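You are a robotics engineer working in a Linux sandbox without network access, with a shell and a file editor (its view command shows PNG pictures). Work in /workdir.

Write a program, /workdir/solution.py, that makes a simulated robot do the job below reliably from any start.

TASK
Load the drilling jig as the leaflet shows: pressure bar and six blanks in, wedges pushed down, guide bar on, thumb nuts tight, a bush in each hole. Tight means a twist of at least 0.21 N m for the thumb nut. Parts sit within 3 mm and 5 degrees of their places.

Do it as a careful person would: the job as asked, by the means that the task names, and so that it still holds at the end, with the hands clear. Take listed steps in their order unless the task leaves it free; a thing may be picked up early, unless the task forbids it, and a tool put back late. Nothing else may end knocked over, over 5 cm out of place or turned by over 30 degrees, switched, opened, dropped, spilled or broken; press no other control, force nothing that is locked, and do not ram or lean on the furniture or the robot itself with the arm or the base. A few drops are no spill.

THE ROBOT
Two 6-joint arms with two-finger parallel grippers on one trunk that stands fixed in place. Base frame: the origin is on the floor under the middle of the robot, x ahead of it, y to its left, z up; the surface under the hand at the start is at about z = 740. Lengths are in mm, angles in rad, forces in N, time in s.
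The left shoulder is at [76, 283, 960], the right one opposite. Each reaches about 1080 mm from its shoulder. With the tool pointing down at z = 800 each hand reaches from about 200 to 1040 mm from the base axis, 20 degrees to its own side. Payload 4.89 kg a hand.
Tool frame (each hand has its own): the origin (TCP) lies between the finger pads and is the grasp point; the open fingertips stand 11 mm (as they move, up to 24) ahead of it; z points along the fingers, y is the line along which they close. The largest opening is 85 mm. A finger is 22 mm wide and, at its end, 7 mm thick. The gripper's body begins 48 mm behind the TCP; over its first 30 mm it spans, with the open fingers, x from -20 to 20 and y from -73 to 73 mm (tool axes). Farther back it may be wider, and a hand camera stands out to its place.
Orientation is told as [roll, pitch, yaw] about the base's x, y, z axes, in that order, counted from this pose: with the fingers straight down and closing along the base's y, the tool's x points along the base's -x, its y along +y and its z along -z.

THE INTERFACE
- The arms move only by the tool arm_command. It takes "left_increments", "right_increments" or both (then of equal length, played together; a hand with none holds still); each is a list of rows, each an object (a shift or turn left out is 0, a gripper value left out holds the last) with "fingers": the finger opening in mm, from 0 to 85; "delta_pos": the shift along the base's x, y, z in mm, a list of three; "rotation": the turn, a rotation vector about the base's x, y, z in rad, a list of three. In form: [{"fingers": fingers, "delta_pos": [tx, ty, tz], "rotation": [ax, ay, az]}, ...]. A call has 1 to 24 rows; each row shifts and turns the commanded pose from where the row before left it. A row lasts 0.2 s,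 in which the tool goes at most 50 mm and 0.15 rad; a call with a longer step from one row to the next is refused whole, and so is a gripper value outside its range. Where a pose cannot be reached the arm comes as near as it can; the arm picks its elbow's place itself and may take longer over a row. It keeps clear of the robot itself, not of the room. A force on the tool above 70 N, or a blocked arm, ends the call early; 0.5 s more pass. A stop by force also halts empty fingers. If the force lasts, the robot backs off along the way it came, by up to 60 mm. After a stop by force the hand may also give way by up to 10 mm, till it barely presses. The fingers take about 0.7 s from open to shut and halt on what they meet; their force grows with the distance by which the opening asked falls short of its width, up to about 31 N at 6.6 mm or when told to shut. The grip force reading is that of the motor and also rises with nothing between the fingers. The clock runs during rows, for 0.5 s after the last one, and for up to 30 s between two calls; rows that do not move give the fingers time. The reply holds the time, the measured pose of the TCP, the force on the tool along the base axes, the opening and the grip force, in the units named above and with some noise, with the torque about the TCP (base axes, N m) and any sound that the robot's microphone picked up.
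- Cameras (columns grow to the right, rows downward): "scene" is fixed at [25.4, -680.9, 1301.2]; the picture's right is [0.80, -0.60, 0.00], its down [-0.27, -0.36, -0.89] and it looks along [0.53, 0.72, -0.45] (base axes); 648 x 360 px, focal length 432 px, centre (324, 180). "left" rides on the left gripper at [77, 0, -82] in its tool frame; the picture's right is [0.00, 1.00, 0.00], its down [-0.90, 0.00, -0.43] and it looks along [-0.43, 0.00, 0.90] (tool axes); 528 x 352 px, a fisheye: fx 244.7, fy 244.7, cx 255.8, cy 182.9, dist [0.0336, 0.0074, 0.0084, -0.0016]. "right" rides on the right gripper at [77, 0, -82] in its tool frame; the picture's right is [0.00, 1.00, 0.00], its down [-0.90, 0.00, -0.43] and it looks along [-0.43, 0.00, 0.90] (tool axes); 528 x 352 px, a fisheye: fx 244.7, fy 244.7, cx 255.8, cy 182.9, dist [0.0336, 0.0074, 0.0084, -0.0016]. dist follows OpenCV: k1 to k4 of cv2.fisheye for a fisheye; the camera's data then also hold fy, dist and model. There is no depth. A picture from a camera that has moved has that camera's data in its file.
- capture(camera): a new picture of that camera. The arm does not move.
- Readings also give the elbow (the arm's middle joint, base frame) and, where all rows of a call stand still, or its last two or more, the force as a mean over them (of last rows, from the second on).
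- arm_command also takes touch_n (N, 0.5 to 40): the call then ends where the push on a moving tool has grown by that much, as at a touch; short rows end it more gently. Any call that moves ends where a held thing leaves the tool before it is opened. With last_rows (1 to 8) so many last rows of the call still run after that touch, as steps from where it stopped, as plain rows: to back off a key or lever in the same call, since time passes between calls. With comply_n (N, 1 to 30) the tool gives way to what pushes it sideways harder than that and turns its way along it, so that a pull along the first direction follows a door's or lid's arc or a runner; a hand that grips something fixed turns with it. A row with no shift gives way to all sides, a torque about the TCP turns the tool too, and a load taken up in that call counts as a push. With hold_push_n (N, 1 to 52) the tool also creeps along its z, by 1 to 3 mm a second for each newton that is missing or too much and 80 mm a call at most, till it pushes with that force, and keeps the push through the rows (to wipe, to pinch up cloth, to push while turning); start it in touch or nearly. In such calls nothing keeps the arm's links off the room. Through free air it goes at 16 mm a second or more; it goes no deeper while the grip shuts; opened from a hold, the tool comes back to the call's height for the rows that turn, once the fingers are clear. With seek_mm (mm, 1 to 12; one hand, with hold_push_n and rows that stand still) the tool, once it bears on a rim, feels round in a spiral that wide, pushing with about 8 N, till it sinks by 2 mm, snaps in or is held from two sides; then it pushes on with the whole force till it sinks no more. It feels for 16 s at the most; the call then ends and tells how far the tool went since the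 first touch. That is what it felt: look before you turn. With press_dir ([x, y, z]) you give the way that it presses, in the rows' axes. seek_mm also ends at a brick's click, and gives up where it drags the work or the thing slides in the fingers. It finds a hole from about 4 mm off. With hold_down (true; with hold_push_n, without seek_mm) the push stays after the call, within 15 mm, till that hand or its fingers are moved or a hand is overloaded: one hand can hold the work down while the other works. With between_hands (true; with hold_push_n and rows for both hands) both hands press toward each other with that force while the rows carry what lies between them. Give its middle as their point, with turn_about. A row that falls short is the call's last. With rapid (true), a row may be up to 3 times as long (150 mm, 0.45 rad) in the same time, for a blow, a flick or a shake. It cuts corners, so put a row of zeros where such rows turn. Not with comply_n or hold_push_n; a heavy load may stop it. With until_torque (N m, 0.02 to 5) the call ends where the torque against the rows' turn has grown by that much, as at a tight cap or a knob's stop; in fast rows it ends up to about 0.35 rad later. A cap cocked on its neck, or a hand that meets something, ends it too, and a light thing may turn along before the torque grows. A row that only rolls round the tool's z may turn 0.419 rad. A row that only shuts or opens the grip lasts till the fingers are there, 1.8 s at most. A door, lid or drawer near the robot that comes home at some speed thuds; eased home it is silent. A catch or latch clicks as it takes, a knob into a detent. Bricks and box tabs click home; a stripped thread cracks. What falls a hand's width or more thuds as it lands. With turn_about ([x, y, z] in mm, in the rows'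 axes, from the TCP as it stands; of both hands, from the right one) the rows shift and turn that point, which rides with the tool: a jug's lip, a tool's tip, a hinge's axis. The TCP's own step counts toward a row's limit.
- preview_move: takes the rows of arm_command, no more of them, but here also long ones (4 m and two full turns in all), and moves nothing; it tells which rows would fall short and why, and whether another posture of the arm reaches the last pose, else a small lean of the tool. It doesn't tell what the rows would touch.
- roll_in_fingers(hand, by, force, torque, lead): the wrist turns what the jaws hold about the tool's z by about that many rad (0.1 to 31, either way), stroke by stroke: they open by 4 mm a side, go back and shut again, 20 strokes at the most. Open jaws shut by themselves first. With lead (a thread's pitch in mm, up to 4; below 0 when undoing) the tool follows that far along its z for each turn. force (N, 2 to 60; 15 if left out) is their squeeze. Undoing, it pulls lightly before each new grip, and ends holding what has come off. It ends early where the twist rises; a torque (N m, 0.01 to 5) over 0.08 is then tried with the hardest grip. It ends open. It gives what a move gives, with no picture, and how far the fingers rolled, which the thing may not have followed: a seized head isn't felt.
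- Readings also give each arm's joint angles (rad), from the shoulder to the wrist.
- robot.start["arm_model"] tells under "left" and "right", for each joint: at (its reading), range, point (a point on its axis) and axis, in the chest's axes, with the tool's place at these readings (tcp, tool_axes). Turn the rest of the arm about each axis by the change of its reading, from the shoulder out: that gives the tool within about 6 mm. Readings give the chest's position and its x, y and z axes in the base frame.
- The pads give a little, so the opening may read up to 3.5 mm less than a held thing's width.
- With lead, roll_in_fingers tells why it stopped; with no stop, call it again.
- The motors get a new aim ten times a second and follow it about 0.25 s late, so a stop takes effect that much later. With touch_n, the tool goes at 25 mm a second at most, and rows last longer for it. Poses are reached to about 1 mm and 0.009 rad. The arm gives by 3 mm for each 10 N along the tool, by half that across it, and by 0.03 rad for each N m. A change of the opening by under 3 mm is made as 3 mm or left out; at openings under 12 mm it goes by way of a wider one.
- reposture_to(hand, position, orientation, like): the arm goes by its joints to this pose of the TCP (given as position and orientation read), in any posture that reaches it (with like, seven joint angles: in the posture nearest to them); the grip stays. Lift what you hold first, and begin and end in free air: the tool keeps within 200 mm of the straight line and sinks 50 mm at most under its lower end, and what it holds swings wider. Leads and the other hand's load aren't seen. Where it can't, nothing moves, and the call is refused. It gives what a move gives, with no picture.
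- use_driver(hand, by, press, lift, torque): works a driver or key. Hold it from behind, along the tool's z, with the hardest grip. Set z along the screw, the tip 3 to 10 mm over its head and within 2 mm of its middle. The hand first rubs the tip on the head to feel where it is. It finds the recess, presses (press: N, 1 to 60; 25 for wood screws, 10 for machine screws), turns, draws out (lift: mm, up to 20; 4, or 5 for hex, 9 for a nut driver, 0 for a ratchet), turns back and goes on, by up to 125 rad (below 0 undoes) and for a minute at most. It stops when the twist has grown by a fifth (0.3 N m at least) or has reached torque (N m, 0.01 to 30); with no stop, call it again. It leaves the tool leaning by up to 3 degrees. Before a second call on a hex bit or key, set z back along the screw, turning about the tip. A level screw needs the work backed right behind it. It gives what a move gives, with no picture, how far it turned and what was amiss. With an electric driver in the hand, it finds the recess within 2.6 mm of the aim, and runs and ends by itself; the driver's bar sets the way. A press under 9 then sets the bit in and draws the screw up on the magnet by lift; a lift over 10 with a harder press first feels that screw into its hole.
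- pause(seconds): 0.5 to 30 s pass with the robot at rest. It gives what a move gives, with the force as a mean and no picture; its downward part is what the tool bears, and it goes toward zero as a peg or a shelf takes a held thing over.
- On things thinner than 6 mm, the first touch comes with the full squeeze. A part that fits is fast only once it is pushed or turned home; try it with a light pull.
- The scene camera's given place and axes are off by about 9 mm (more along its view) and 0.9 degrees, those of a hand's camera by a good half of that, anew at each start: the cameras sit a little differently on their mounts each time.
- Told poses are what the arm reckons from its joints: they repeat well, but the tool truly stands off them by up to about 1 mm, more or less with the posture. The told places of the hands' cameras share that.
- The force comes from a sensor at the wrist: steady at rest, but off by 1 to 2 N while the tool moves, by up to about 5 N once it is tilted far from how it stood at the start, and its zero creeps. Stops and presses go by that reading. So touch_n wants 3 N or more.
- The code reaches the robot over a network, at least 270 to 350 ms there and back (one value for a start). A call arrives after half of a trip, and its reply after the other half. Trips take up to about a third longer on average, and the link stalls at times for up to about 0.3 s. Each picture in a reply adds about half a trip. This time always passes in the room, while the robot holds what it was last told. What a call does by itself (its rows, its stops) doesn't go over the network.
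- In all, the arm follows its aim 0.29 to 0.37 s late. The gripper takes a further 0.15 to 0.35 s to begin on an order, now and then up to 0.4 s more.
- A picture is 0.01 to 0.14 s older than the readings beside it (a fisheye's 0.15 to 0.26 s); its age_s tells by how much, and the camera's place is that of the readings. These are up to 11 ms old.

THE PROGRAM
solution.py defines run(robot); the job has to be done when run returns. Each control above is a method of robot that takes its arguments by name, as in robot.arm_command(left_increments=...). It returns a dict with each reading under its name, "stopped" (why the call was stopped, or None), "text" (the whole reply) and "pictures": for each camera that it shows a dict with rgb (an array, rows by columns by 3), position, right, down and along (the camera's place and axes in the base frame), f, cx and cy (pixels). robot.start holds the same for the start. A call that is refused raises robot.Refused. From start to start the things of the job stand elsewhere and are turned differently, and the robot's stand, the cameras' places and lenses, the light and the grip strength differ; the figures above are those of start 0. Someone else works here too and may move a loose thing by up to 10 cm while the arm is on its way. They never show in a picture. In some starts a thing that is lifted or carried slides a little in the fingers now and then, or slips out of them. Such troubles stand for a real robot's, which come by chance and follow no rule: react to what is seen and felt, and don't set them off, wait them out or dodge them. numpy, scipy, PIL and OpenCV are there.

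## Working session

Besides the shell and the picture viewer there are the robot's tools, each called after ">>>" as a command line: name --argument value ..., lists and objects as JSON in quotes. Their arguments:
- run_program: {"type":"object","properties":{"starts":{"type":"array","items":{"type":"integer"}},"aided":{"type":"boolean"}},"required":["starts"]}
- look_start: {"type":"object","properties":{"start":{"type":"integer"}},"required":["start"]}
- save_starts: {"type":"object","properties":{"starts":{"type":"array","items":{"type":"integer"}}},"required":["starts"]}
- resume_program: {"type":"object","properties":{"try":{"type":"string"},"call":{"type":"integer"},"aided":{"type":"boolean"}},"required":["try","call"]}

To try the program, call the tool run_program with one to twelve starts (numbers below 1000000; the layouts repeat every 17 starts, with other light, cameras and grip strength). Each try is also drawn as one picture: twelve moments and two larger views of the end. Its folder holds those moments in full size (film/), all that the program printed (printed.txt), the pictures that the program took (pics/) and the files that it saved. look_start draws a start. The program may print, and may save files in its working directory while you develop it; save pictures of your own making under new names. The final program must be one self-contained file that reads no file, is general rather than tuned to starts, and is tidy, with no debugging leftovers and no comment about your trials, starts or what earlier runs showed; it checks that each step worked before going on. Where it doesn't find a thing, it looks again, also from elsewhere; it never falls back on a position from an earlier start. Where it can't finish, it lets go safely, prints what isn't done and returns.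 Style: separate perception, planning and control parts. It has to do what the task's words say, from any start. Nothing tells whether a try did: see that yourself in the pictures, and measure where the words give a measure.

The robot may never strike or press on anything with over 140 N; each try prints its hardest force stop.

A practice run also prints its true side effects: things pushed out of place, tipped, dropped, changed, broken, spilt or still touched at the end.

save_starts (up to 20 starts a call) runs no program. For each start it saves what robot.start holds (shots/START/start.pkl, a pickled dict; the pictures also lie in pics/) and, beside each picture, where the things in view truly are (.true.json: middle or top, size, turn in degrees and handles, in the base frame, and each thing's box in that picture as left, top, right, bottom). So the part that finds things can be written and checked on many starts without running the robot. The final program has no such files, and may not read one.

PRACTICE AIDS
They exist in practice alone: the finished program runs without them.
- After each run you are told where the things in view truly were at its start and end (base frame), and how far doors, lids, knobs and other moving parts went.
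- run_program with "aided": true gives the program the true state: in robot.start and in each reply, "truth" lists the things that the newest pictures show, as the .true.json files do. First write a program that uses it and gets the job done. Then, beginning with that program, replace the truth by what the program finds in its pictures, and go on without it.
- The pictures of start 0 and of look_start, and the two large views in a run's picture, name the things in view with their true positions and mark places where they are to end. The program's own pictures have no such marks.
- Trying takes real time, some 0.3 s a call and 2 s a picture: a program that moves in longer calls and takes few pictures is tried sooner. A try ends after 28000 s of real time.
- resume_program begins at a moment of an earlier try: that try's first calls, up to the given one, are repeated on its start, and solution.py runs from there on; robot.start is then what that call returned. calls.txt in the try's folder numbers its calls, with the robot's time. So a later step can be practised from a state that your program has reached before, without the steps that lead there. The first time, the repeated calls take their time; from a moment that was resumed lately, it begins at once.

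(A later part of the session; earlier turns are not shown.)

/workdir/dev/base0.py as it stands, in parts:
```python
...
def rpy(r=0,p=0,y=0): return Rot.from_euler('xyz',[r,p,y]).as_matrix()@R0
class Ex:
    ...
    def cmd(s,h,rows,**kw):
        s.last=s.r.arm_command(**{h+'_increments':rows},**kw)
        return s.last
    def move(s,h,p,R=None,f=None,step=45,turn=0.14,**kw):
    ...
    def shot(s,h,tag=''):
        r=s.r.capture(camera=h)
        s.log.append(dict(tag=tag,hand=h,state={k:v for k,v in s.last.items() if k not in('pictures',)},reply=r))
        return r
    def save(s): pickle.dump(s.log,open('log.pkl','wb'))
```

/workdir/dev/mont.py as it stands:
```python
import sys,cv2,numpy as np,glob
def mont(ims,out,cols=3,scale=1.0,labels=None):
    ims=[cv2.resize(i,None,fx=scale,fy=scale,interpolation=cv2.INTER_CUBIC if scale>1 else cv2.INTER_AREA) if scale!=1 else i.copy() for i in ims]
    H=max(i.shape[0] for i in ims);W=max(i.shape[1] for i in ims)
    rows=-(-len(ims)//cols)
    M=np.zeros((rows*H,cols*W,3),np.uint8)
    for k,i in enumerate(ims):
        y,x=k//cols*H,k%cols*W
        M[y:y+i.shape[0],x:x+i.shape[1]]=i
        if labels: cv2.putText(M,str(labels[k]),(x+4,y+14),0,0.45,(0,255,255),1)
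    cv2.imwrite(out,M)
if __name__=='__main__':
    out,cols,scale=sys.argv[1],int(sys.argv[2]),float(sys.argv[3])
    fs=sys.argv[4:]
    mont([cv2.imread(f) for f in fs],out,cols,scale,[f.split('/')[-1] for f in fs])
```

View /workdir/v/a.png

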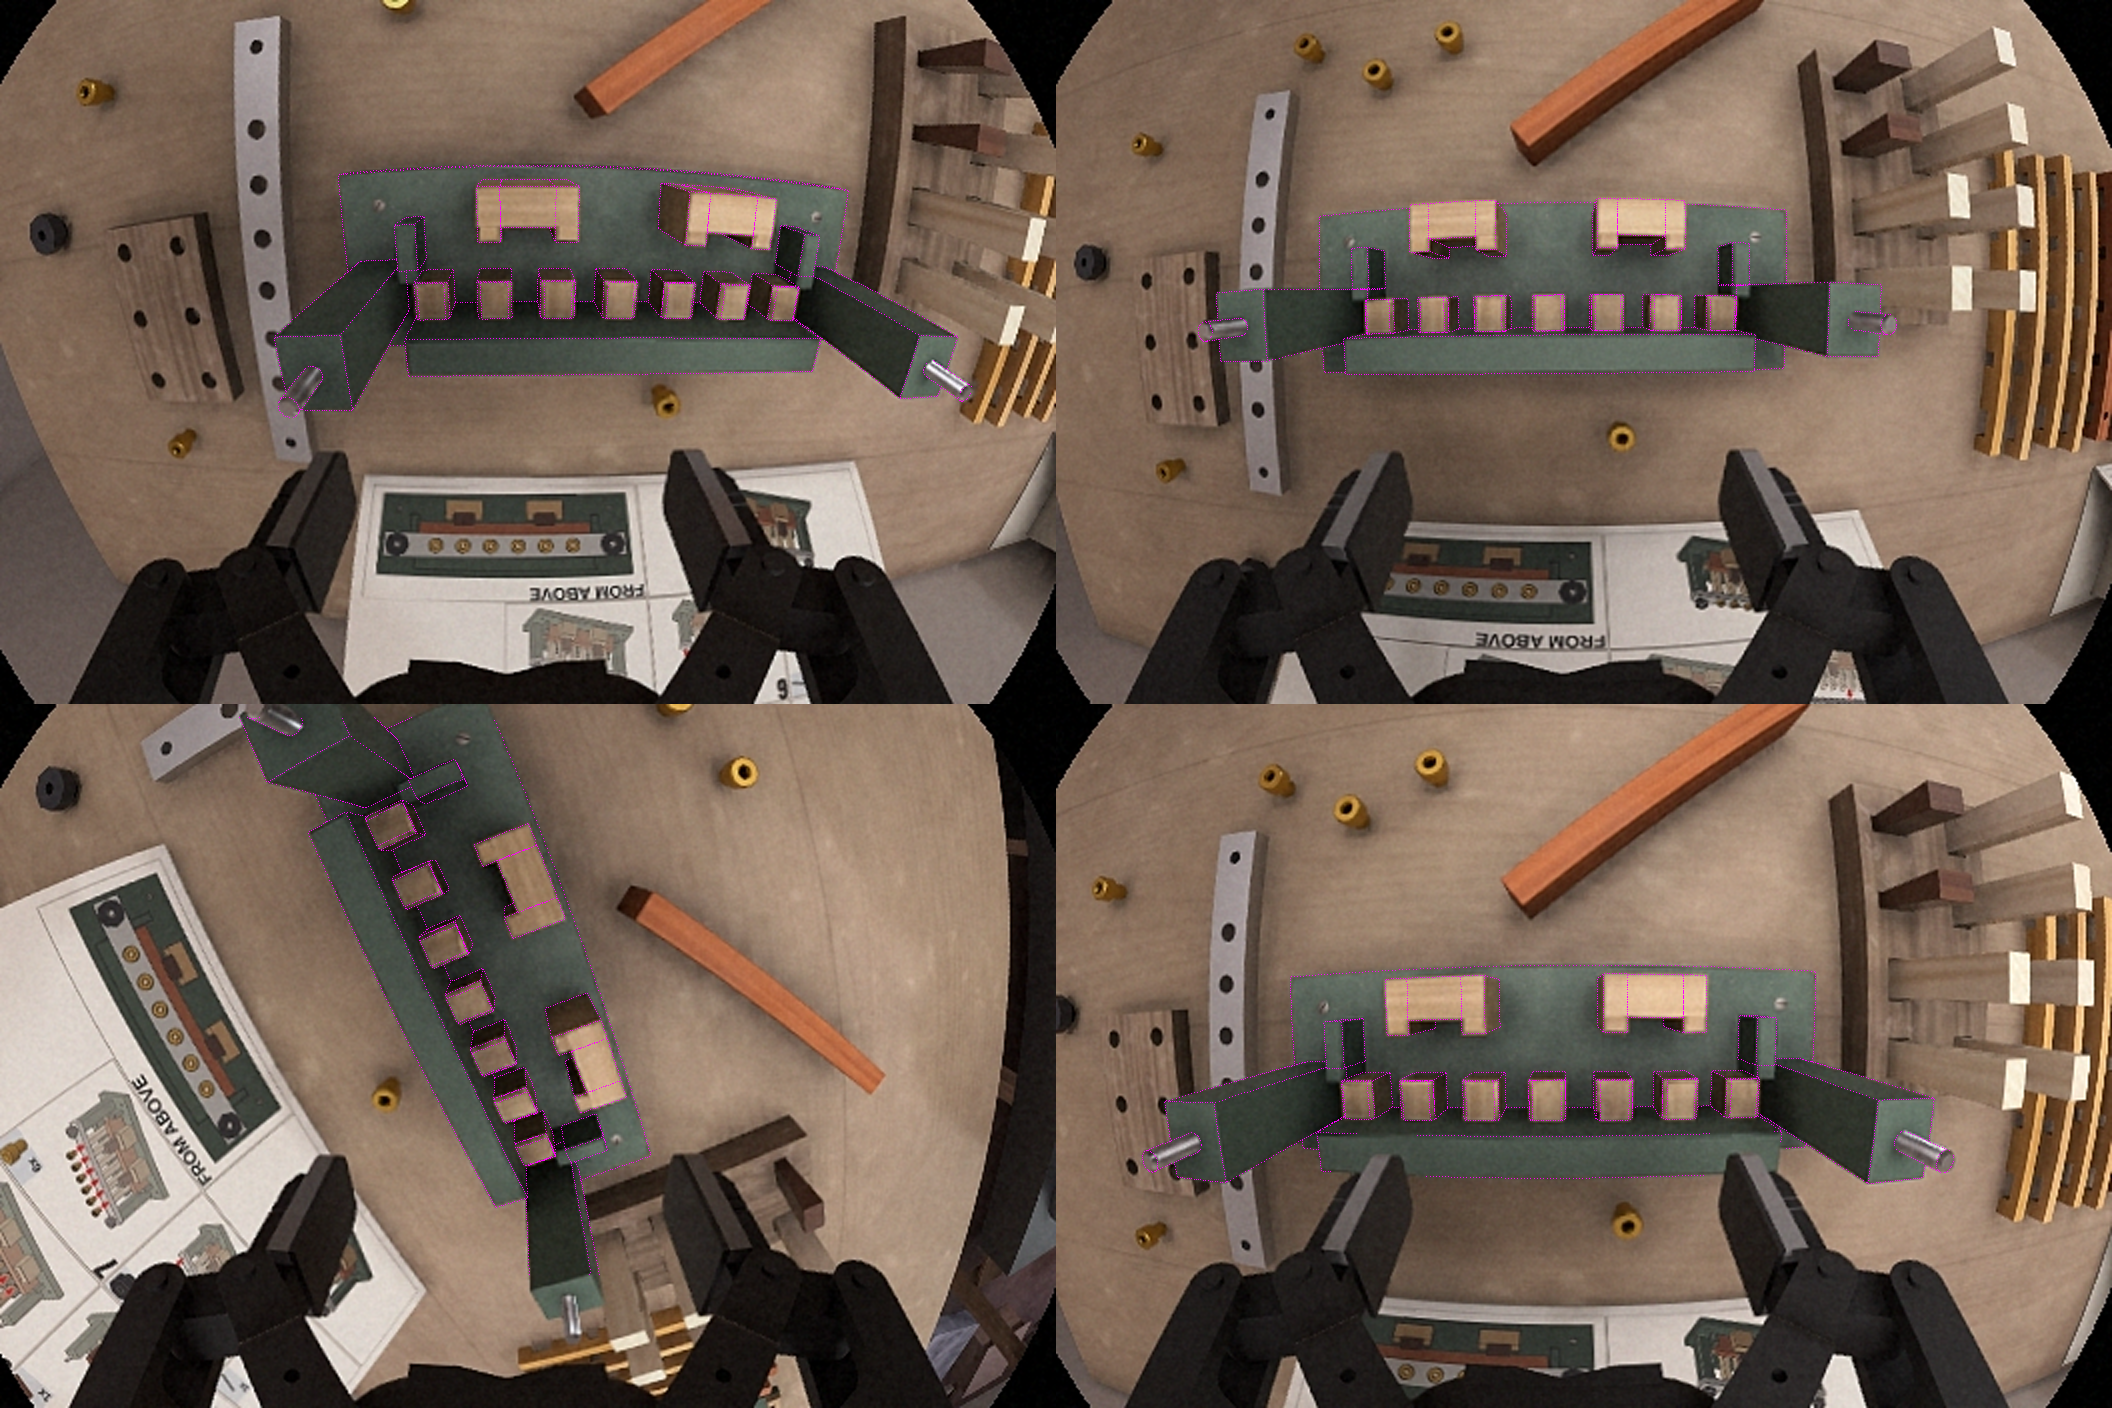

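```bash
cd /workdir/dev; cat > ex2.py <<'E'
def run(robot):
    e=Ex(robot)
    def look(h,p,o,f=None,tag=''):
        e.move(h,p,rpy(*o),f=f); e.last=robot.pause(seconds=0.5); e.shot(h,tag)
    def show(h,t=''):
        r=e.last; print('   ',t,r['time'],r[h+'_position'],r[h+'_orientation'],r[h+'_ft_force'],r[h+'_torque'],r[h+'_grip_width'],r[h+'_gripper_force'],r['stopped'])
    h='right'
    e.move(h,[560,-60,900],rpy()); show(h)
    e.last=robot.pause(seconds=0.5); show(h,'pause'); print(e.last['text'])
    e.last=robot.pause(seconds=1); show(h,'pause')
    for d in ([0,-30,0],[0,30,0],[0,-30,0],[0,30,0],[-30,0,0],[30,0,0],[0,0,30],[0,0,-30],[0,0,0],[0,0,0]):
        e.cmd(h,[{'delta_pos':d}]); show(h,d)
    for d in [[0,.3,0]]*4+[[0,-.3,0]]*6+[[.3,0,0]]*3+[[-.3,0,0]]*4:
        e.cmd(h,[{'delta_pos':d}]); show(h,d)
    for d in [[.003,0,0]]*3+[[-.003,0,0]]*4+[[0,0,.002]]*3+[[0,0,-.002]]*4:
        e.cmd(h,[{'rotation':d}]); show(h,d)
    # table touch
    e.move(h,[380,-250,900],rpy()); look(h,[380,-250,800],(0,0,0),f=0)
    e.cmd(h,[{'delta_pos':[0,0,-5]}]*10,touch_n=4); show(h,'touch'); print(e.last['text'])
    e.last=robot.pause(seconds=0.5); show(h,'pause')
    e.cmd(h,[{'delta_pos':[0,0,0]}]*2); show(h,'zero')
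    e.cmd(h,[{'delta_pos':[0,0,5]}]); show(h,'up 5')
    e.cmd(h,[{'delta_pos':[0,0,-1]}]*10,touch_n=3); show(h,'touch slow')
    e.cmd(h,[{'delta_pos':[0,0,-2]}]); show(h,'2 more')
    e.cmd(h,[{'delta_pos':[0,0,-2]}]); show(h,'2 more')
    e.cmd(h,[{'delta_pos':[0,0,40]}]); show(h,'up')
    for f in (15,30,50,85):
        e.cmd(h,[{'fingers':f}]); show(h,f); e.last=robot.pause(seconds=0.5); show(h,f); e.shot(h,f'open{f}')
    # bush at 489,-317 and the nut near 595,-385
    look(h,[470,-317,790],(0,0,0)); look(h,[470,-317,790],(0,-0.5,0)); look(h,[489,-300,790],(0,0,-1.2));look(h,[489,-300,790],(0,0,0))
    look(h,[520,-317,860],(0,0,0))
    look(h,[600,-385,790],(0,0,0));look(h,[600,-385,790],(0,-0.6,0)); look(h,[600,-395,790],(0,0,0.7)); look(h,[600,-385,860],(0,0,0))
    look(h,[560,-215,830],(0,0,0));look(h,[640,-230,830],(0,0,0));look(h,[730,-230,850],(0,0,0));look(h,[730,-230,940],(0,0,0))
    look(h,[640,-33,940],(0,0,0));look(h,[640,-33,850],(0,0,0));look(h,[640,19,850],(0,0,0));look(h,[640,19,840],(0,0.25,0));look(h,[640,19,950],(0,0.25,0))
    look(h,[620,19,950],(0,0,1.57));look(h,[610,40,880],(0,0,1.57));look(h,[610,40,950],(0,0,1.57))
    look(h,[600,0,1000],(0,0,0)); 
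    look(h,[500,-100,1000],(0,0,0))
    h='left'
    look(h,[550,260,1000],(0,0,0));look(h,[550,260,920],(0,0,0));look(h,[480,240,900],(0,0,0));look(h,[480,228,900],(0,-0.3,0));look(h,[500,228,910],(0,0,0))
    look(h,[500,228,910],(0,0,1.0));look(h,[500,240,910],(0,0,1.57));look(h,[500,240,910],(0,0,0));look(h,[500,240,910],(0,0,-1.2))
    look(h,[500,240,1000],(0,0,0))
    # the right hand seen from the left one
    e.move('right',[560,-60,900],rpy())
    look(h,[500,240,1000],(0,0,-1.57));look(h,[520,180,1000],(-0.9,0,0))  if False else None
    R=Rot.from_rotvec([-1.0,0,0]).as_matrix()@rpy(0,0,-1.57)
    e.move(h,[520,170,1000],R); e.last=robot.pause(seconds=.5); e.shot(h,'other')
    e.move('right',[560,-60,950],rpy(0,0,1.57)); e.last=robot.pause(seconds=.5); e.shot(h,'other')
    e.move('right',[560,-60,950],rpy(0,0,0),f=20); e.last=robot.pause(seconds=.5); e.shot(h,'other')
    e.move('right',[560,-60,950],rpy(0,0,-1.57),f=20); e.last=robot.pause(seconds=.5); e.shot(h,'other')
    print(robot.preview_move(right_increments=[{'delta_pos':[100,400,-150],'rotation':[0,0,1.57]},{'delta_pos':[100,100,0]},{'delta_pos':[100,100,0]}]))
    e.save()
E
cat base0.py ex2.py > ../solution.py
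```

```text
(no output)
```

>>> run_program --starts '[0]'

```text
start 0: the program ran to its end; ended at 238 s after 184 calls; force stops 0; side effects: none; picture: runs/004_start0/film.png
truly, at the start (base frame, mm): pressure bar middle [468.0, 87.0, 765.0], turned 129.0 degrees; guide bar middle [622.0, -196.0, 748.0], turned -4.0 degrees; slat blank middle [474.0, 284.0, 806.0], turned -88.0 degrees; slat blank middle [522.0, 286.0, 806.0], turned -88.0 degrees; slat blank middle [570.0, 288.0, 806.0], turned -88.0 degrees; slat blank middle [618.0, 290.0, 806.0], turned -88.0 degrees; slat blank middle [572.0, 232.0, 806.0], turned -88.0 degrees; slat blank middle [620.0, 234.0, 806.0], turned -88.0 degrees; clamping wedge middle [476.0, 228.0, 786.0], turned -88.0 degrees; clamping wedge middle [524.0, 230.0, 786.0], turned -88.0 degrees; drill bush middle [439.0, -156.0, 753.0], turned 138.0 degrees; drill bush middle [489.0, -317.0, 753.0], turned -161.0 degrees; drill bush middle [448.0, -48.0, 753.0], turned -61.0 degrees; drill bush middle [471.0, -99.0, 753.0], turned -25.0 degrees; drill bush middle [722.0, 66.0, 753.0], turned -86.0 degrees; drill bush middle [762.0, -309.0, 753.0], turned -112.0 degrees
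truly, at the end (base frame, mm): pressure bar middle [468.0, 87.0, 765.0], turned 129.0 degrees; guide bar middle [622.0, -196.0, 748.0], turned -4.0 degrees; slat blank middle [474.0, 284.0, 806.0], turned -88.0 degrees; slat blank middle [522.0, 286.0, 806.0], turned -88.0 degrees; slat blank middle [570.0, 288.0, 806.0], turned -88.0 degrees; slat blank middle [618.0, 290.0, 806.0], turned -88.0 degrees; slat blank middle [572.0, 232.0, 806.0], turned -88.0 degrees; slat blank middle [620.0, 234.0, 806.0], turned -88.0 degrees; clamping wedge middle [476.0, 228.0, 786.0], turned -88.0 degrees; clamping wedge middle [524.0, 230.0, 786.0], turned -88.0 degrees; drill bush middle [439.0, -156.0, 753.0], turned 138.0 degrees; drill bush middle [489.0, -317.0, 753.0], turned -161.0 degrees; drill bush middle [448.0, -48.0, 753.0], turned -61.0 degrees; drill bush middle [471.0, -99.0, 753.0], turned -25.0 degrees; drill bush middle [722.0, 66.0, 753.0], turned -86.0 degrees; drill bush middle [762.0, -309.0, 753.0], turned -112.0 degrees
[-1.0, -0.7, 1.4] w 84.7 []
right aim [610  40 950] got [610.2, 40.0, 950.4] [-0.004, 0.002, 1.572] t 161.2 F [0.0, -0.2, 0.9] w 84.7 []
right aim [ 600    0 1000] got [599.1, 0.6, 999.0] [0.004, 0.0, -0.002] t 166.3 F [-0.2, -0.3, 0.7] w 84.7 []
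right aim [ 500 -100 1000] got [499.5, -100.5, 1000.4] [0.005, -0.003, 0.001] t 170.0 F [-1.1, -0.5, 0.7] w 84.7 []
left aim [ 550  260 1000] got [550.1, 260.2, 999.8] [0.002, -0.002, 0.0] t 173.6 F [-0.3, -0.5, -0.2] w 85.1 []
left aim [550 260 920] got [550.2, 259.4, 920.7] [0.0, 0.0, 0.0] t 176.7 F [0.6, -1.1, 0.3] w 85.1 []
left aim [480 240 900] got [479.7, 240.3, 900.4] [0.0, -0.002, 0.0] t 179.9 F [-0.2, -0.7, -0.5] w 85.1 []
left aim [480 228 900] got [480.2, 227.4, 899.6] [0.0, -0.3, -0.002] t 183.3 F [-0.2, -0.4, 0.4] w 85.1 []
left aim [500 228 910] got [499.3, 227.5, 909.4] [-0.002, 0.0, 0.0] t 186.7 F [-0.4, -0.7, -0.4] w 85.1 []
left aim [500 228 910] got [501.0, 228.4, 909.8] [0.003, 0.0, 1.002] t 191.1 F [0.0, -0.6, 0.3] w 85.1 []
left aim [500 240 910] got [499.8, 240.4, 910.5] [0.004, 0.002, 1.567] t 194.9 F [-0.4, -1.6, 0.2] w 85.1 []
left aim [500 240 910] got [499.7, 240.3, 910.6] [-0.004, 0.004, 0.005] t 200.1 F [-0.3, -0.9, -0.1] w 85.1 []
left aim [500 240 910] got [499.7, 240.1, 909.2] [-0.002, 0.0, -1.206] t 204.7 F [-0.7, -0.4, 0.2] w 85.1 []
left aim [ 500  240 1000] got [499.3, 239.8, 1000.0] [0.004, -0.007, -0.003] t 209.2 F [-0.3, -0.4, -0.5] w 85.1 []
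right aim [560 -60 900] got [559.5, -60.0, 900.1] [-0.012, 0.0, 0.0] t 212.6 F [-0.3, -1.0, 1.5] w 84.7 []
left aim [ 500  240 1000] got [499.7, 239.8, 1000.2] [-0.002, 0.003, -1.564] t 216.0 F [0.1, -0.5, 0.2] w 85.1 []
left aim [ 520  170 1000] got [519.6, 170.3, 1000.1] [0.011, -0.998, -1.58] t 220.4 F [-0.8, 0.6, -0.1] w 85.1 []
right aim [560 -60 950] got [560.9, -60.1, 949.2] [0.004, -0.002, 1.569] t 225.6 F [-0.6, -0.8, 0.4] w 84.7 []
right aim [560 -60 950] got [559.5, -59.9, 950.5] [-0.003, 0.002, 0.002] t 230.8 F [-0.2, -1.0, 2.0] w 19.6 []
right aim [560 -60 950] got [560.0, -60.5, 949.9] [-0.005, 0.002, -1.573] t 235.9 F [-0.2, -0.1, 1.1] w 19.6 []
{'stopped': None, 'text': 'right hand would fall short: row 1, 2, 3 (row 1: the arm would meet the other arm; short by 165.0 mm and 0.593 rad; no clear posture reaches the last pose from here)', 'right hand would fall short': 'row 1, 2, 3 (row 1: the arm would meet the other arm; short by 165.0 mm and 0.593 rad; no clear posture reaches the last pose from here)', 'pictures': {}}
```

```bash
cd /workdir; cat runs/004_start0/printed.txt | grep -v '^left_\|chest' | cut -c1-700
```

```text
right aim [560 -60 900] got [560.2, -59.9, 899.8] [-0.002, 0.002, 0.0] t 2.2 F [-1.0, 0.5, 1.5] w 85.1 []
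     2.2 [560.2, -59.9, 899.8] [-0.002, 0.002, 0.0] [-1.0, 0.5, 1.5] [-0.05, -0.15, -0.01] 85.1 0.0 None
    pause 3.6 [560.2, -60.0, 899.6] [0.0, 0.0, 0.0] [-0.9, 0.1, 1.4] [-0.01, -0.14, 0.0] 85.1 0.2 None
time: 3.6
right_position: [560.2, -60.0, 899.6]
right_orientation: [0.0, 0.0, 0.0]
right_ft_force: [-0.9, 0.1, 1.4]
right_mean force: [-1.11, -0.07, 1.38]
right_torque: [-0.01, -0.14, 0.0]
right_grip_width: 85.1
right_gripper_force: 0.2
right_joint angles: [0.405, 0.408, 0.0, 1.721, 2.131, 1.571, 0.405]
right_elbow: [213.0, -346.9, 1350.1]
    pause 5.4 [560.2, -60.0, 899.6] [0.0, 0.0, 0.0] [-1.1, -0.2, 1.4] [0.05, -0.15, 0.01] 85.1 0.1 None
    [0, -30, 0] 6.6 [559.5, -90.1, 899.7] [0.002, 0.0, 0.0] [-0.8, 0.0, 1.5] [-0.01, -0.1, 0.01] 85.1 0.0 None
    [0, 30, 0] 7.7 [559.8, -60.5, 900.1] [-0.002, 0.0, 0.0] [-1.7, -1.0, 1.0] [0.16, -0.24, 0.0] 85.1 0.1 None
    [0, -30, 0] 8.9 [560.4, -89.4, 899.9] [0.002, 0.0, 0.0] [-1.2, -0.4, 0.6] [0.04, -0.15, 0.0] 85.1 0.1 None
    [0, 30, 0] 10.1 [559.5, -59.6, 900.0] [-0.002, 0.0, 0.0] [-0.3, -0.3, 0.9] [0.07, -0.04, 0.0] 85.1 0.1 None
    [-30, 0, 0] 11.3 [530.7, -59.5, 900.1] [0.0, -0.002, 0.0] [-0.5, -0.9, 1.3] [0.15, -0.06, -0.01] 85.1 0.1 None
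    [30, 0, 0] 12.4 [560.1, -59.7, 899.7] [0.0, 0.002, 0.0] [-0.4, -1.2, 0.9] [0.16, -0.08, 0.01] 85.1 0.2 None
    [0, 0, 30] 13.6 [560.1, -60.2, 930.1] [0.0, 0.0, 0.0] [-0.7, -0.9, 0.7] [0.13, -0.09, -0.01] 85.1 0.2 None
    [0, 0, -30] 14.8 [560.3, -59.8, 900.0] [0.0, 0.002, 0.0] [-1.5, -0.5, 0.5] [0.06, -0.21, 0.01] 85.1 0.1 None
    [0, 0, 0] 16.0 [560.4, -59.9, 900.0] [0.0, 0.0, 0.0] [-1.4, -0.4, 0.7] [0.06, -0.2, -0.01] 85.1 0.2 None
    [0, 0, 0] 17.2 [560.4, -59.9, 899.9] [0.0, 0.0, 0.0] [-1.1, -0.5, 0.9] [0.08, -0.14, -0.01] 85.1 0.1 None
    [0, 0.3, 0] 18.4 [560.4, -59.9, 899.9] [0.0, 0.0, 0.0] [-0.8, -0.3, 0.9] [0.04, -0.12, -0.01] 85.1 0.1 None
    [0, 0.3, 0] 19.6 [560.4, -59.9, 899.9] [0.0, 0.0, 0.0] [-0.9, -0.4, 0.7] [0.06, -0.11, 0.0] 85.1 0.0 None
    [0, 0.3, 0] 20.7 [560.0, -58.8, 900.0] [0.0, 0.0, 0.0] [-1.2, -0.6, 0.9] [0.09, -0.19, 0.01] 85.1 0.1 None
    [0, 0.3, 0] 21.9 [560.0, -58.9, 900.1] [0.0, 0.0, 0.0] [-1.2, -0.6, 0.6] [0.09, -0.17, 0.0] 85.1 0.1 None
    [0, -0.3, 0] 23.1 [560.0, -58.9, 900.1] [0.0, 0.0, 0.0] [-1.4, -0.5, 0.5] [0.07, -0.2, 0.0] 85.1 0.0 None
    [0, -0.3, 0] 24.3 [560.0, -58.9, 900.1] [0.0, 0.0, 0.0] [-1.4, -0.4, 0.6] [0.06, -0.19, 0.0] 85.1 0.0 None
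    [0, -0.3, 0] 25.4 [560.0, -58.9, 900.1] [0.0, 0.0, 0.0] [-1.4, -0.7, 0.6] [0.09, -0.2, 0.0] 85.1 0.1 None
    [0, -0.3, 0] 26.6 [560.3, -59.8, 900.1] [0.0, 0.0, 0.0] [-0.8, -0.9, 1.1] [0.12, -0.12, 0.0] 85.1 0.1 None
    [0, -0.3, 0] 27.8 [560.2, -59.7, 900.0] [0.0, 0.0, 0.0] [-0.7, -0.9, 1.1] [0.13, -0.1, 0.0] 85.1 0.1 None
    [0, -0.3, 0] 29.0 [560.2, -59.7, 900.0] [0.0, 0.0, 0.0] [-1.1, -0.5, 1.0] [0.08, -0.15, 0.0] 85.1 0.0 None
    [0.3, 0, 0] 30.1 [560.2, -59.8, 900.0] [0.0, 0.0, 0.0] [-1.0, -0.8, 0.9] [0.11, -0.15, 0.01] 85.1 0.0 None
    [0.3, 0, 0] 31.3 [561.0, -60.5, 900.0] [0.0, 0.0, 0.0] [-1.1, -0.5, 0.9] [0.07, -0.15, 0.0] 85.1 0.2 None
    [0.3, 0, 0] 32.5 [560.9, -60.5, 900.0] [0.0, 0.0, 0.0] [-1.0, -0.4, 0.7] [0.06, -0.15, -0.01] 85.1 0.1 None
    [-0.3, 0, 0] 33.7 [560.9, -60.5, 900.0] [0.0, 0.0, 0.0] [-1.5, -0.6, 1.0] [0.09, -0.21, 0.0] 85.1 0.0 None
    [-0.3, 0, 0] 34.9 [560.9, -60.5, 900.0] [0.0, 0.0, 0.0] [-1.4, -0.8, 0.7] [0.12, -0.18, -0.01] 85.1 0.1 None
    [-0.3, 0, 0] 36.0 [560.2, -59.9, 900.0] [0.0, 0.0, 0.0] [-0.7, -0.6, 0.6] [0.1, -0.08, -0.01] 85.1 0.0 None
    [-0.3, 0, 0] 37.2 [560.2, -60.0, 900.0] [0.0, 0.0, 0.0] [-0.4, -0.9, 0.1] [0.14, -0.04, -0.01] 85.1 0.1 None
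    [0.003, 0, 0] 38.4 [560.2, -60.0, 900.0] [0.0, 0.0, 0.0] [-0.4, -0.5, 0.0] [0.08, -0.05, -0.02] 85.1 0.1 None
    [0.003, 0, 0] 39.6 [560.2, -60.0, 900.0] [0.0, 0.0, 0.0] [-0.7, -0.7, 0.5] [0.11, -0.09, -0.02] 85.1 0.0 None
    [0.003, 0, 0] 40.8 [559.7, -61.0, 900.2] [0.01, 0.002, 0.0] [-0.1, -0.1, 0.5] [0.02, 0.0, -0.01] 85.1 0.1 None
    [-0.003, 0, 0] 41.9 [559.6, -60.8, 900.1] [0.009, 0.002, 0.0] [0.0, -0.2, 0.9] [0.04, 0.0, 0.01] 85.1 0.1 None
    [-0.003, 0, 0] 43.1 [559.6, -60.8, 900.1] [0.009, 0.002, 0.0] [-0.3, 0.0, 0.8] [0.0, -0.04, 0.0] 85.1 0.0 None
    [-0.003, 0, 0] 44.3 [559.5, -60.6, 900.0] [0.0, 0.0, 0.0] [-1.5, -0.2, 1.4] [0.04, -0.21, 0.0] 85.1 0.2 None
    [-0.003, 0, 0] 45.5 [559.5, -60.7, 900.1] [0.0, 0.0, 0.0] [-1.1, -0.6, 1.4] [0.1, -0.16, 0.0] 85.1 0.0 None
    [0, 0, 0.002] 46.6 [559.5, -60.7, 900.1] [0.0, 0.0, 0.0] [-1.5, -0.6, 1.4] [0.09, -0.21, -0.01] 85.1 0.1 None
    [0, 0, 0.002] 47.8 [559.5, -60.7, 900.1] [0.0, 0.0, 0.0] [-1.1, -0.5, 1.2] [0.08, -0.16, 0.0] 85.1 0.0 None
    [0, 0, 0.002] 49.0 [559.5, -60.7, 900.1] [0.0, 0.0, 0.009] [-0.9, -0.4, 1.4] [0.08, -0.14, 0.0] 85.1 0.0 None
    [0, 0, -0.002] 50.1 [559.5, -60.7, 900.1] [0.0, 0.0, 0.009] [-0.8, -0.2, 1.3] [0.04, -0.12, -0.01] 85.1 0.0 None
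    [0, 0, -0.002] 51.3 [559.5, -60.7, 900.1] [0.0, 0.0, 0.0] [-0.4, -0.7, 1.0] [0.1, -0.06, -0.01] 85.1 0.0 None
    [0, 0, -0.002] 52.5 [559.5, -60.7, 900.1] [0.0, 0.0, 0.0] [-0.7, -0.5, 1.0] [0.07, -0.09, -0.01] 85.1 0.0 None
    [0, 0, -0.002] 53.7 [559.5, -60.7, 900.1] [0.0, 0.0, 0.0] [-0.7, -0.2, 1.1] [0.04, -0.1, -0.01] 85.1 0.1 None
right aim [ 380 -250  900] got [380.2, -249.3, 899.9] [0.003, -0.004, 0.0] t 55.9 F [-0.9, -0.8, 0.6] w 85.1 []
right aim [ 380 -250  800] got [380.1, -250.9, 800.1] [-0.005, 0.0, 0.0] t 58.1 F [-1.0, 0.2, 0.7] w 0.0 []
    touch 62.7 [380.4, -250.8, 764.1] [-0.005, 0.0, 0.0] [-0.2, 0.0, 1.8] [0.04, -0.07, 0.0] 0.0 22.0 stopped in row 10 (right hand): the force on the tool changed by as much as was asked; the commanded pose now lies on the row's line, as far along as the tool got
time: 62.7
right_position: [380.4, -250.8, 764.1]
right_orientation: [-0.005, 0.0, 0.0]
right_ft_force: [-0.2, 0.0, 1.8]
right_torque: [0.04, -0.07, 0.0]
right_grip_width: 0.0
right_gripper_force: 22.0
right_joint angles: [0.11, 0.237, 0.0, 2.546, 2.784, 1.576, 0.112]
right_elbow: [158.2, -402.0, 1373.1]
right joints allow a turn about the tool's z of: [2.793, -3.142]
stopped in row 10 (right hand): the force on the tool changed by as much as was asked; the commanded pose now lies on the row's line, as far along as the tool got
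    pause 64.0 [380.3, -250.9, 764.2] [-0.005, 0.0, 0.0] [-0.6, -0.6, 1.5] [0.09, -0.07, 0.0] 0.0 22.0 None
    zero 65.4 [380.3, -250.9, 764.1] [-0.005, 0.0, -0.002] [-0.2, -0.1, 1.6] [0.02, -0.02, 0.01] 0.0 22.1 None
    up 5 66.5 [380.0, -250.9, 768.7] [-0.005, 0.0, 0.0] [-0.7, -0.6, 0.9] [0.09, -0.09, -0.02] 0.0 22.2 None
    touch slow 68.8 [380.2, -250.3, 764.1] [-0.005, 0.0, -0.002] [-0.2, -0.6, 1.9] [0.1, -0.05, -0.01] 0.0 21.8 stopped in row 7 (right hand): the force on the tool changed by as much as was asked; the commanded pose now lies on the row's line, as far along as the tool got
    2 more 70.0 [380.1, -250.3, 764.0] [-0.005, 0.0, 0.0] [-1.8, -0.9, 7.2] [0.1, -0.04, -0.02] 0.0 22.2 None
    2 more 71.2 [380.1, -250.3, 764.0] [-0.005, 0.0, 0.0] [-3.4, -1.1, 13.7] [0.07, -0.06, -0.01] 0.0 21.6 None
    up 72.4 [380.1, -250.5, 799.5] [-0.005, 0.002, -0.002] [-0.9, -0.7, 0.5] [0.1, -0.12, -0.01] 0.0 21.8 None
    15 74.0 [380.1, -250.5, 799.7] [-0.005, 0.002, -0.002] [-0.7, -0.8, 0.8] [0.12, -0.1, -0.02] 14.7 0.1 None
    15 75.3 [380.1, -250.5, 799.7] [-0.005, 0.002, -0.002] [-0.5, -0.6, 0.5] [0.1, -0.07, -0.02] 14.7 0.1 None
    30 77.3 [380.1, -250.5, 799.7] [-0.005, 0.002, -0.002] [-0.8, -0.5, 0.6] [0.07, -0.12, -0.03] 29.9 0.0 None
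    30 78.7 [380.1, -250.5, 799.7] [-0.005, 0.002, -0.002] [-0.6, -0.6, 0.4] [0.09, -0.08, -0.02] 29.9 0.1 None
    50 80.7 [380.1, -250.5, 799.7] [-0.005, 0.002, -0.002] [-0.5, -0.8, 1.0] [0.12, -0.06, -0.02] 49.9 0.1 None
    50 82.0 [380.1, -250.5, 799.7] [-0.005, 0.002, -0.002] [-0.7, -0.6, 0.4] [0.08, -0.1, -0.02] 49.9 0.1 None
    85 84.3 [380.1, -250.5, 799.7] [-0.005, 0.002, -0.002] [-0.7, -0.5, 0.5] [0.07, -0.1, -0.01] 84.7 0.2 None
    85 85.6 [380.1, -250.5, 799.7] [-0.005, 0.002, -0.002] [-0.5, -0.7, 0.4] [0.1, -0.06, -0.02] 84.7 0.0 None
right aim [ 470 -317  790] got [470.4, -317.6, 790.0] [-0.005, 0.004, -0.002] t 87.8 F [-0.6, 0.1, 1.3] w 84.7 []
right aim [ 470 -317  790] got [470.8, -317.1, 790.0] [0.002, -0.5, 0.004] t 91.4 F [-0.4, -0.5, 0.9] w 84.7 []
right aim [ 489 -300  790] got [489.3, -299.9, 790.9] [0.0, -0.001, -1.201] t 96.2 F [-0.6, -0.3, 0.5] w 84.7 []
right aim [ 489 -300  790] got [488.9, -299.8, 789.9] [0.0, -0.002, -0.004] t 100.7 F [-0.4, -0.8, 0.6] w 84.7 []
right aim [ 520 -317  860] got [520.5, -317.3, 860.8] [0.0, 0.005, 0.003] t 103.9 F [-0.6, -0.9, 1.4] w 84.7 []
right aim [ 600 -385  790] got [600.2, -384.7, 789.9] [0.0, -0.002, -0.002] t 107.3 F [-0.6, 0.0, 1.4] w 84.7 []
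right aim [ 600 -385  790] got [600.3, -385.4, 789.7] [-0.002, -0.6, -0.002] t 111.2 F [0.3, -0.3, 0.2] w 84.7 []
right aim [ 600 -395  790] got [600.2, -395.0, 790.5] [0.007, 0.0, 0.702] t 115.3 F [-0.7, 0.9, 0.6] w 84.7 []
right aim [ 600 -385  860] got [600.5, -384.9, 859.6] [-0.005, -0.002, 0.0] t 119.4 F [0.0, -0.4, 0.2] w 84.7 []
right aim [ 560 -215  830] got [559.2, -214.9, 829.8] [0.002, 0.0, 0.0] t 123.0 F [-1.6, -1.1, 1.0] w 84.7 []
right aim [ 640 -230  830] got [640.2, -230.2, 829.7] [-0.001, 0.009, 0.0] t 126.2 F [-0.7, 0.0, 0.8] w 84.7 []
right aim [ 730 -230  850] got [730.0, -230.3, 849.9] [0.0, -0.003, 0.0] t 129.6 F [-1.2, -0.6, 1.1] w 84.7 []
right aim [ 730 -230  940] got [729.8, -230.3, 939.7] [-0.002, 0.004, 0.0] t 132.9 F [-0.7, -0.6, 0.8] w 84.7 []
right aim [640 -33 940] got [639.7, -32.1, 939.9] [0.0, -0.004, 0.0] t 136.7 F [-0.9, 0.0, 0.4] w 84.7 []
right aim [640 -33 850] got [639.3, -32.4, 850.5] [0.002, -0.001, 0.0] t 139.9 F [-0.3, -0.2, 1.1] w 84.7 []
right aim [640  19 850] got [640.6, 18.6, 850.4] [-0.005, 0.004, 0.0] t 143.1 F [-0.6, -0.6, 1.2] w 84.7 []
right aim [640  19 840] got [639.5, 19.2, 839.5] [-0.005, 0.248, 0.0] t 146.2 F [-0.5, -0.3, 0.9] w 84.7 []
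right aim [640  19 950] got [640.1, 18.8, 949.6] [0.003, 0.25, 0.002] t 149.6 F [-0.3, -0.8, 0.5] w 84.7 []
right aim [620  19 950] got [619.9, 19.7, 950.2] [0.002, -0.007, 1.566] t 154.8 F [0.1, -0.2, 1.4] w 84.7 []
right aim [610  40 880] got [609.6, 39.9, 880.2] [-0.004, 0.0, 1.572] t 158.0 F [-1.0, -0.7, 1.4] w 84.7 []
right aim [610  40 950] got [610.2, 40.0, 950.4] [-0.004, 0.002, 1.572] t 161.2 F [0.0, -0.2, 0.9] w 84.7 []
right aim [ 600    0 1000] got [599.1, 0.6, 999.0] [0.004, 0.0, -0.002] t 166.3 F [-0.2, -0.3, 0.7] w 84.7 []
right aim [ 500 -100 1000] got [499.5, -100.5, 1000.4] [0.005, -0.003, 0.001] t 170.0 F [-1.1, -0.5, 0.7] w 84.7 []
left aim [ 550  260 1000] got [550.1, 260.2, 999.8] [0.002, -0.002, 0.0] t 173.6 F [-0.3, -0.5, -0.2] w 85.1 []
left aim [550 260 920] got [550.2, 259.4, 920.7] [0.0, 0.0, 0.0] t 176.7 F [0.6, -1.1, 0.3] w 85.1 []
left aim [480 240 900] got [479.7, 240.3, 900.4] [0.0, -0.002, 0.0] t 179.9 F [-0.2, -0.7, -0.5] w 85.1 []
left aim [480 228 900] got [480.2, 227.4, 899.6] [0.0, -0.3, -0.002] t 183.3 F [-0.2, -0.4, 0.4] w 85.1 []
left aim [500 228 910] got [499.3, 227.5, 909.4] [-0.002, 0.0, 0.0] t 186.7 F [-0.4, -0.7, -0.4] w 85.1 []
left aim [500 228 910] got [501.0, 228.4, 909.8] [0.003, 0.0, 1.002] t 191.1 F [0.0, -0.6, 0.3] w 85.1 []
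left aim [500 240 910] got [499.8, 240.4, 910.5] [0.004, 0.002, 1.567] t 194.9 F [-0.4, -1.6, 0.2] w 85.1 []
left aim [500 240 910] got [499.7, 240.3, 910.6] [-0.004, 0.004, 0.005] t 200.1 F [-0.3, -0.9, -0.1] w 85.1 []
left aim [500 240 910] got [499.7, 240.1, 909.2] [-0.002, 0.0, -1.206] t 204.7 F [-0.7, -0.4, 0.2] w 85.1 []
left aim [ 500  240 1000] got [499.3, 239.8, 1000.0] [0.004, -0.007, -0.003] t 209.2 F [-0.3, -0.4, -0.5] w 85.1 []
right aim [560 -60 900] got [559.5, -60.0, 900.1] [-0.012, 0.0, 0.0] t 212.6 F [-0.3, -1.0, 1.5] w 84.7 []
left aim [ 500  240 1000] got [499.7, 239.8, 1000.2] [-0.002, 0.003, -1.564] t 216.0 F [0.1, -0.5, 0.2] w 85.1 []
left aim [ 520  170 1000] got [519.6, 170.3, 1000.1] [0.011, -0.998, -1.58] t 220.4 F [-0.8, 0.6, -0.1] w 85.1 []
right aim [560 -60 950] got [560.9, -60.1, 949.2] [0.004, -0.002, 1.569] t 225.6 F [-0.6, -0.8, 0.4] w 84.7 []
right aim [560 -60 950] got [559.5, -59.9, 950.5] [-0.003, 0.002, 0.002] t 230.8 F [-0.2, -1.0, 2.0] w 19.6 []
right aim [560 -60 950] got [560.0, -60.5, 949.9] [-0.005, 0.002, -1.573] t 235.9 F [-0.2, -0.1, 1.1] w 19.6 []
{'stopped': None, 'text': 'right hand would fall short: row 1, 2, 3 (row 1: the arm would meet the other arm; short by 165.0 mm and 0.593 rad; no clear posture reaches the last pose from here)', 'right hand would fall short': 'row 1, 2, 3 (row 1: the arm would meet the other arm; short by 165.0 mm and 0.593 rad; no clear posture reaches the last pose from here)', 'pictures': {}}
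```

```bash
cd /workdir; P=runs/004_start0/pics; ls $P/*.png | tr '\n' ' ' | sed 's#runs/004_start0/pics/##g'; F=($(ls $P/*.png | tail -n +4)); python3 dev/mont.py v/a.png 3 1.25 ${F[@]:0:12}; python3 dev/mont.py v/b.png 3 1.25 ${F[@]:12:12};  python3 dev/mont.py v/c.png 3 1.25 ${F[@]:27:15}
```

```text
000_left.png 000_right.png 000_scene.png 058_right.png 072_right.png 075_right.png 079_right.png 082_right.png 086_right.png 090_right.png 094_right.png 097_right.png 101_right.png 104_right.png 108_right.png 111_right.png 115_right.png 118_right.png 122_right.png 125_right.png 129_right.png 132_right.png 136_right.png 139_right.png 142_right.png 146_right.png 149_right.png 153_right.png 156_right.png 160_right.png 163_right.png 166_left.png 170_left.png 173_left.png 177_left.png 180_left.png 183_left.png 187_left.png 190_left.png 194_left.png 197_left.png 202_left.png 205_left.png 208_left.png 212_left.png 215_left.png 
```

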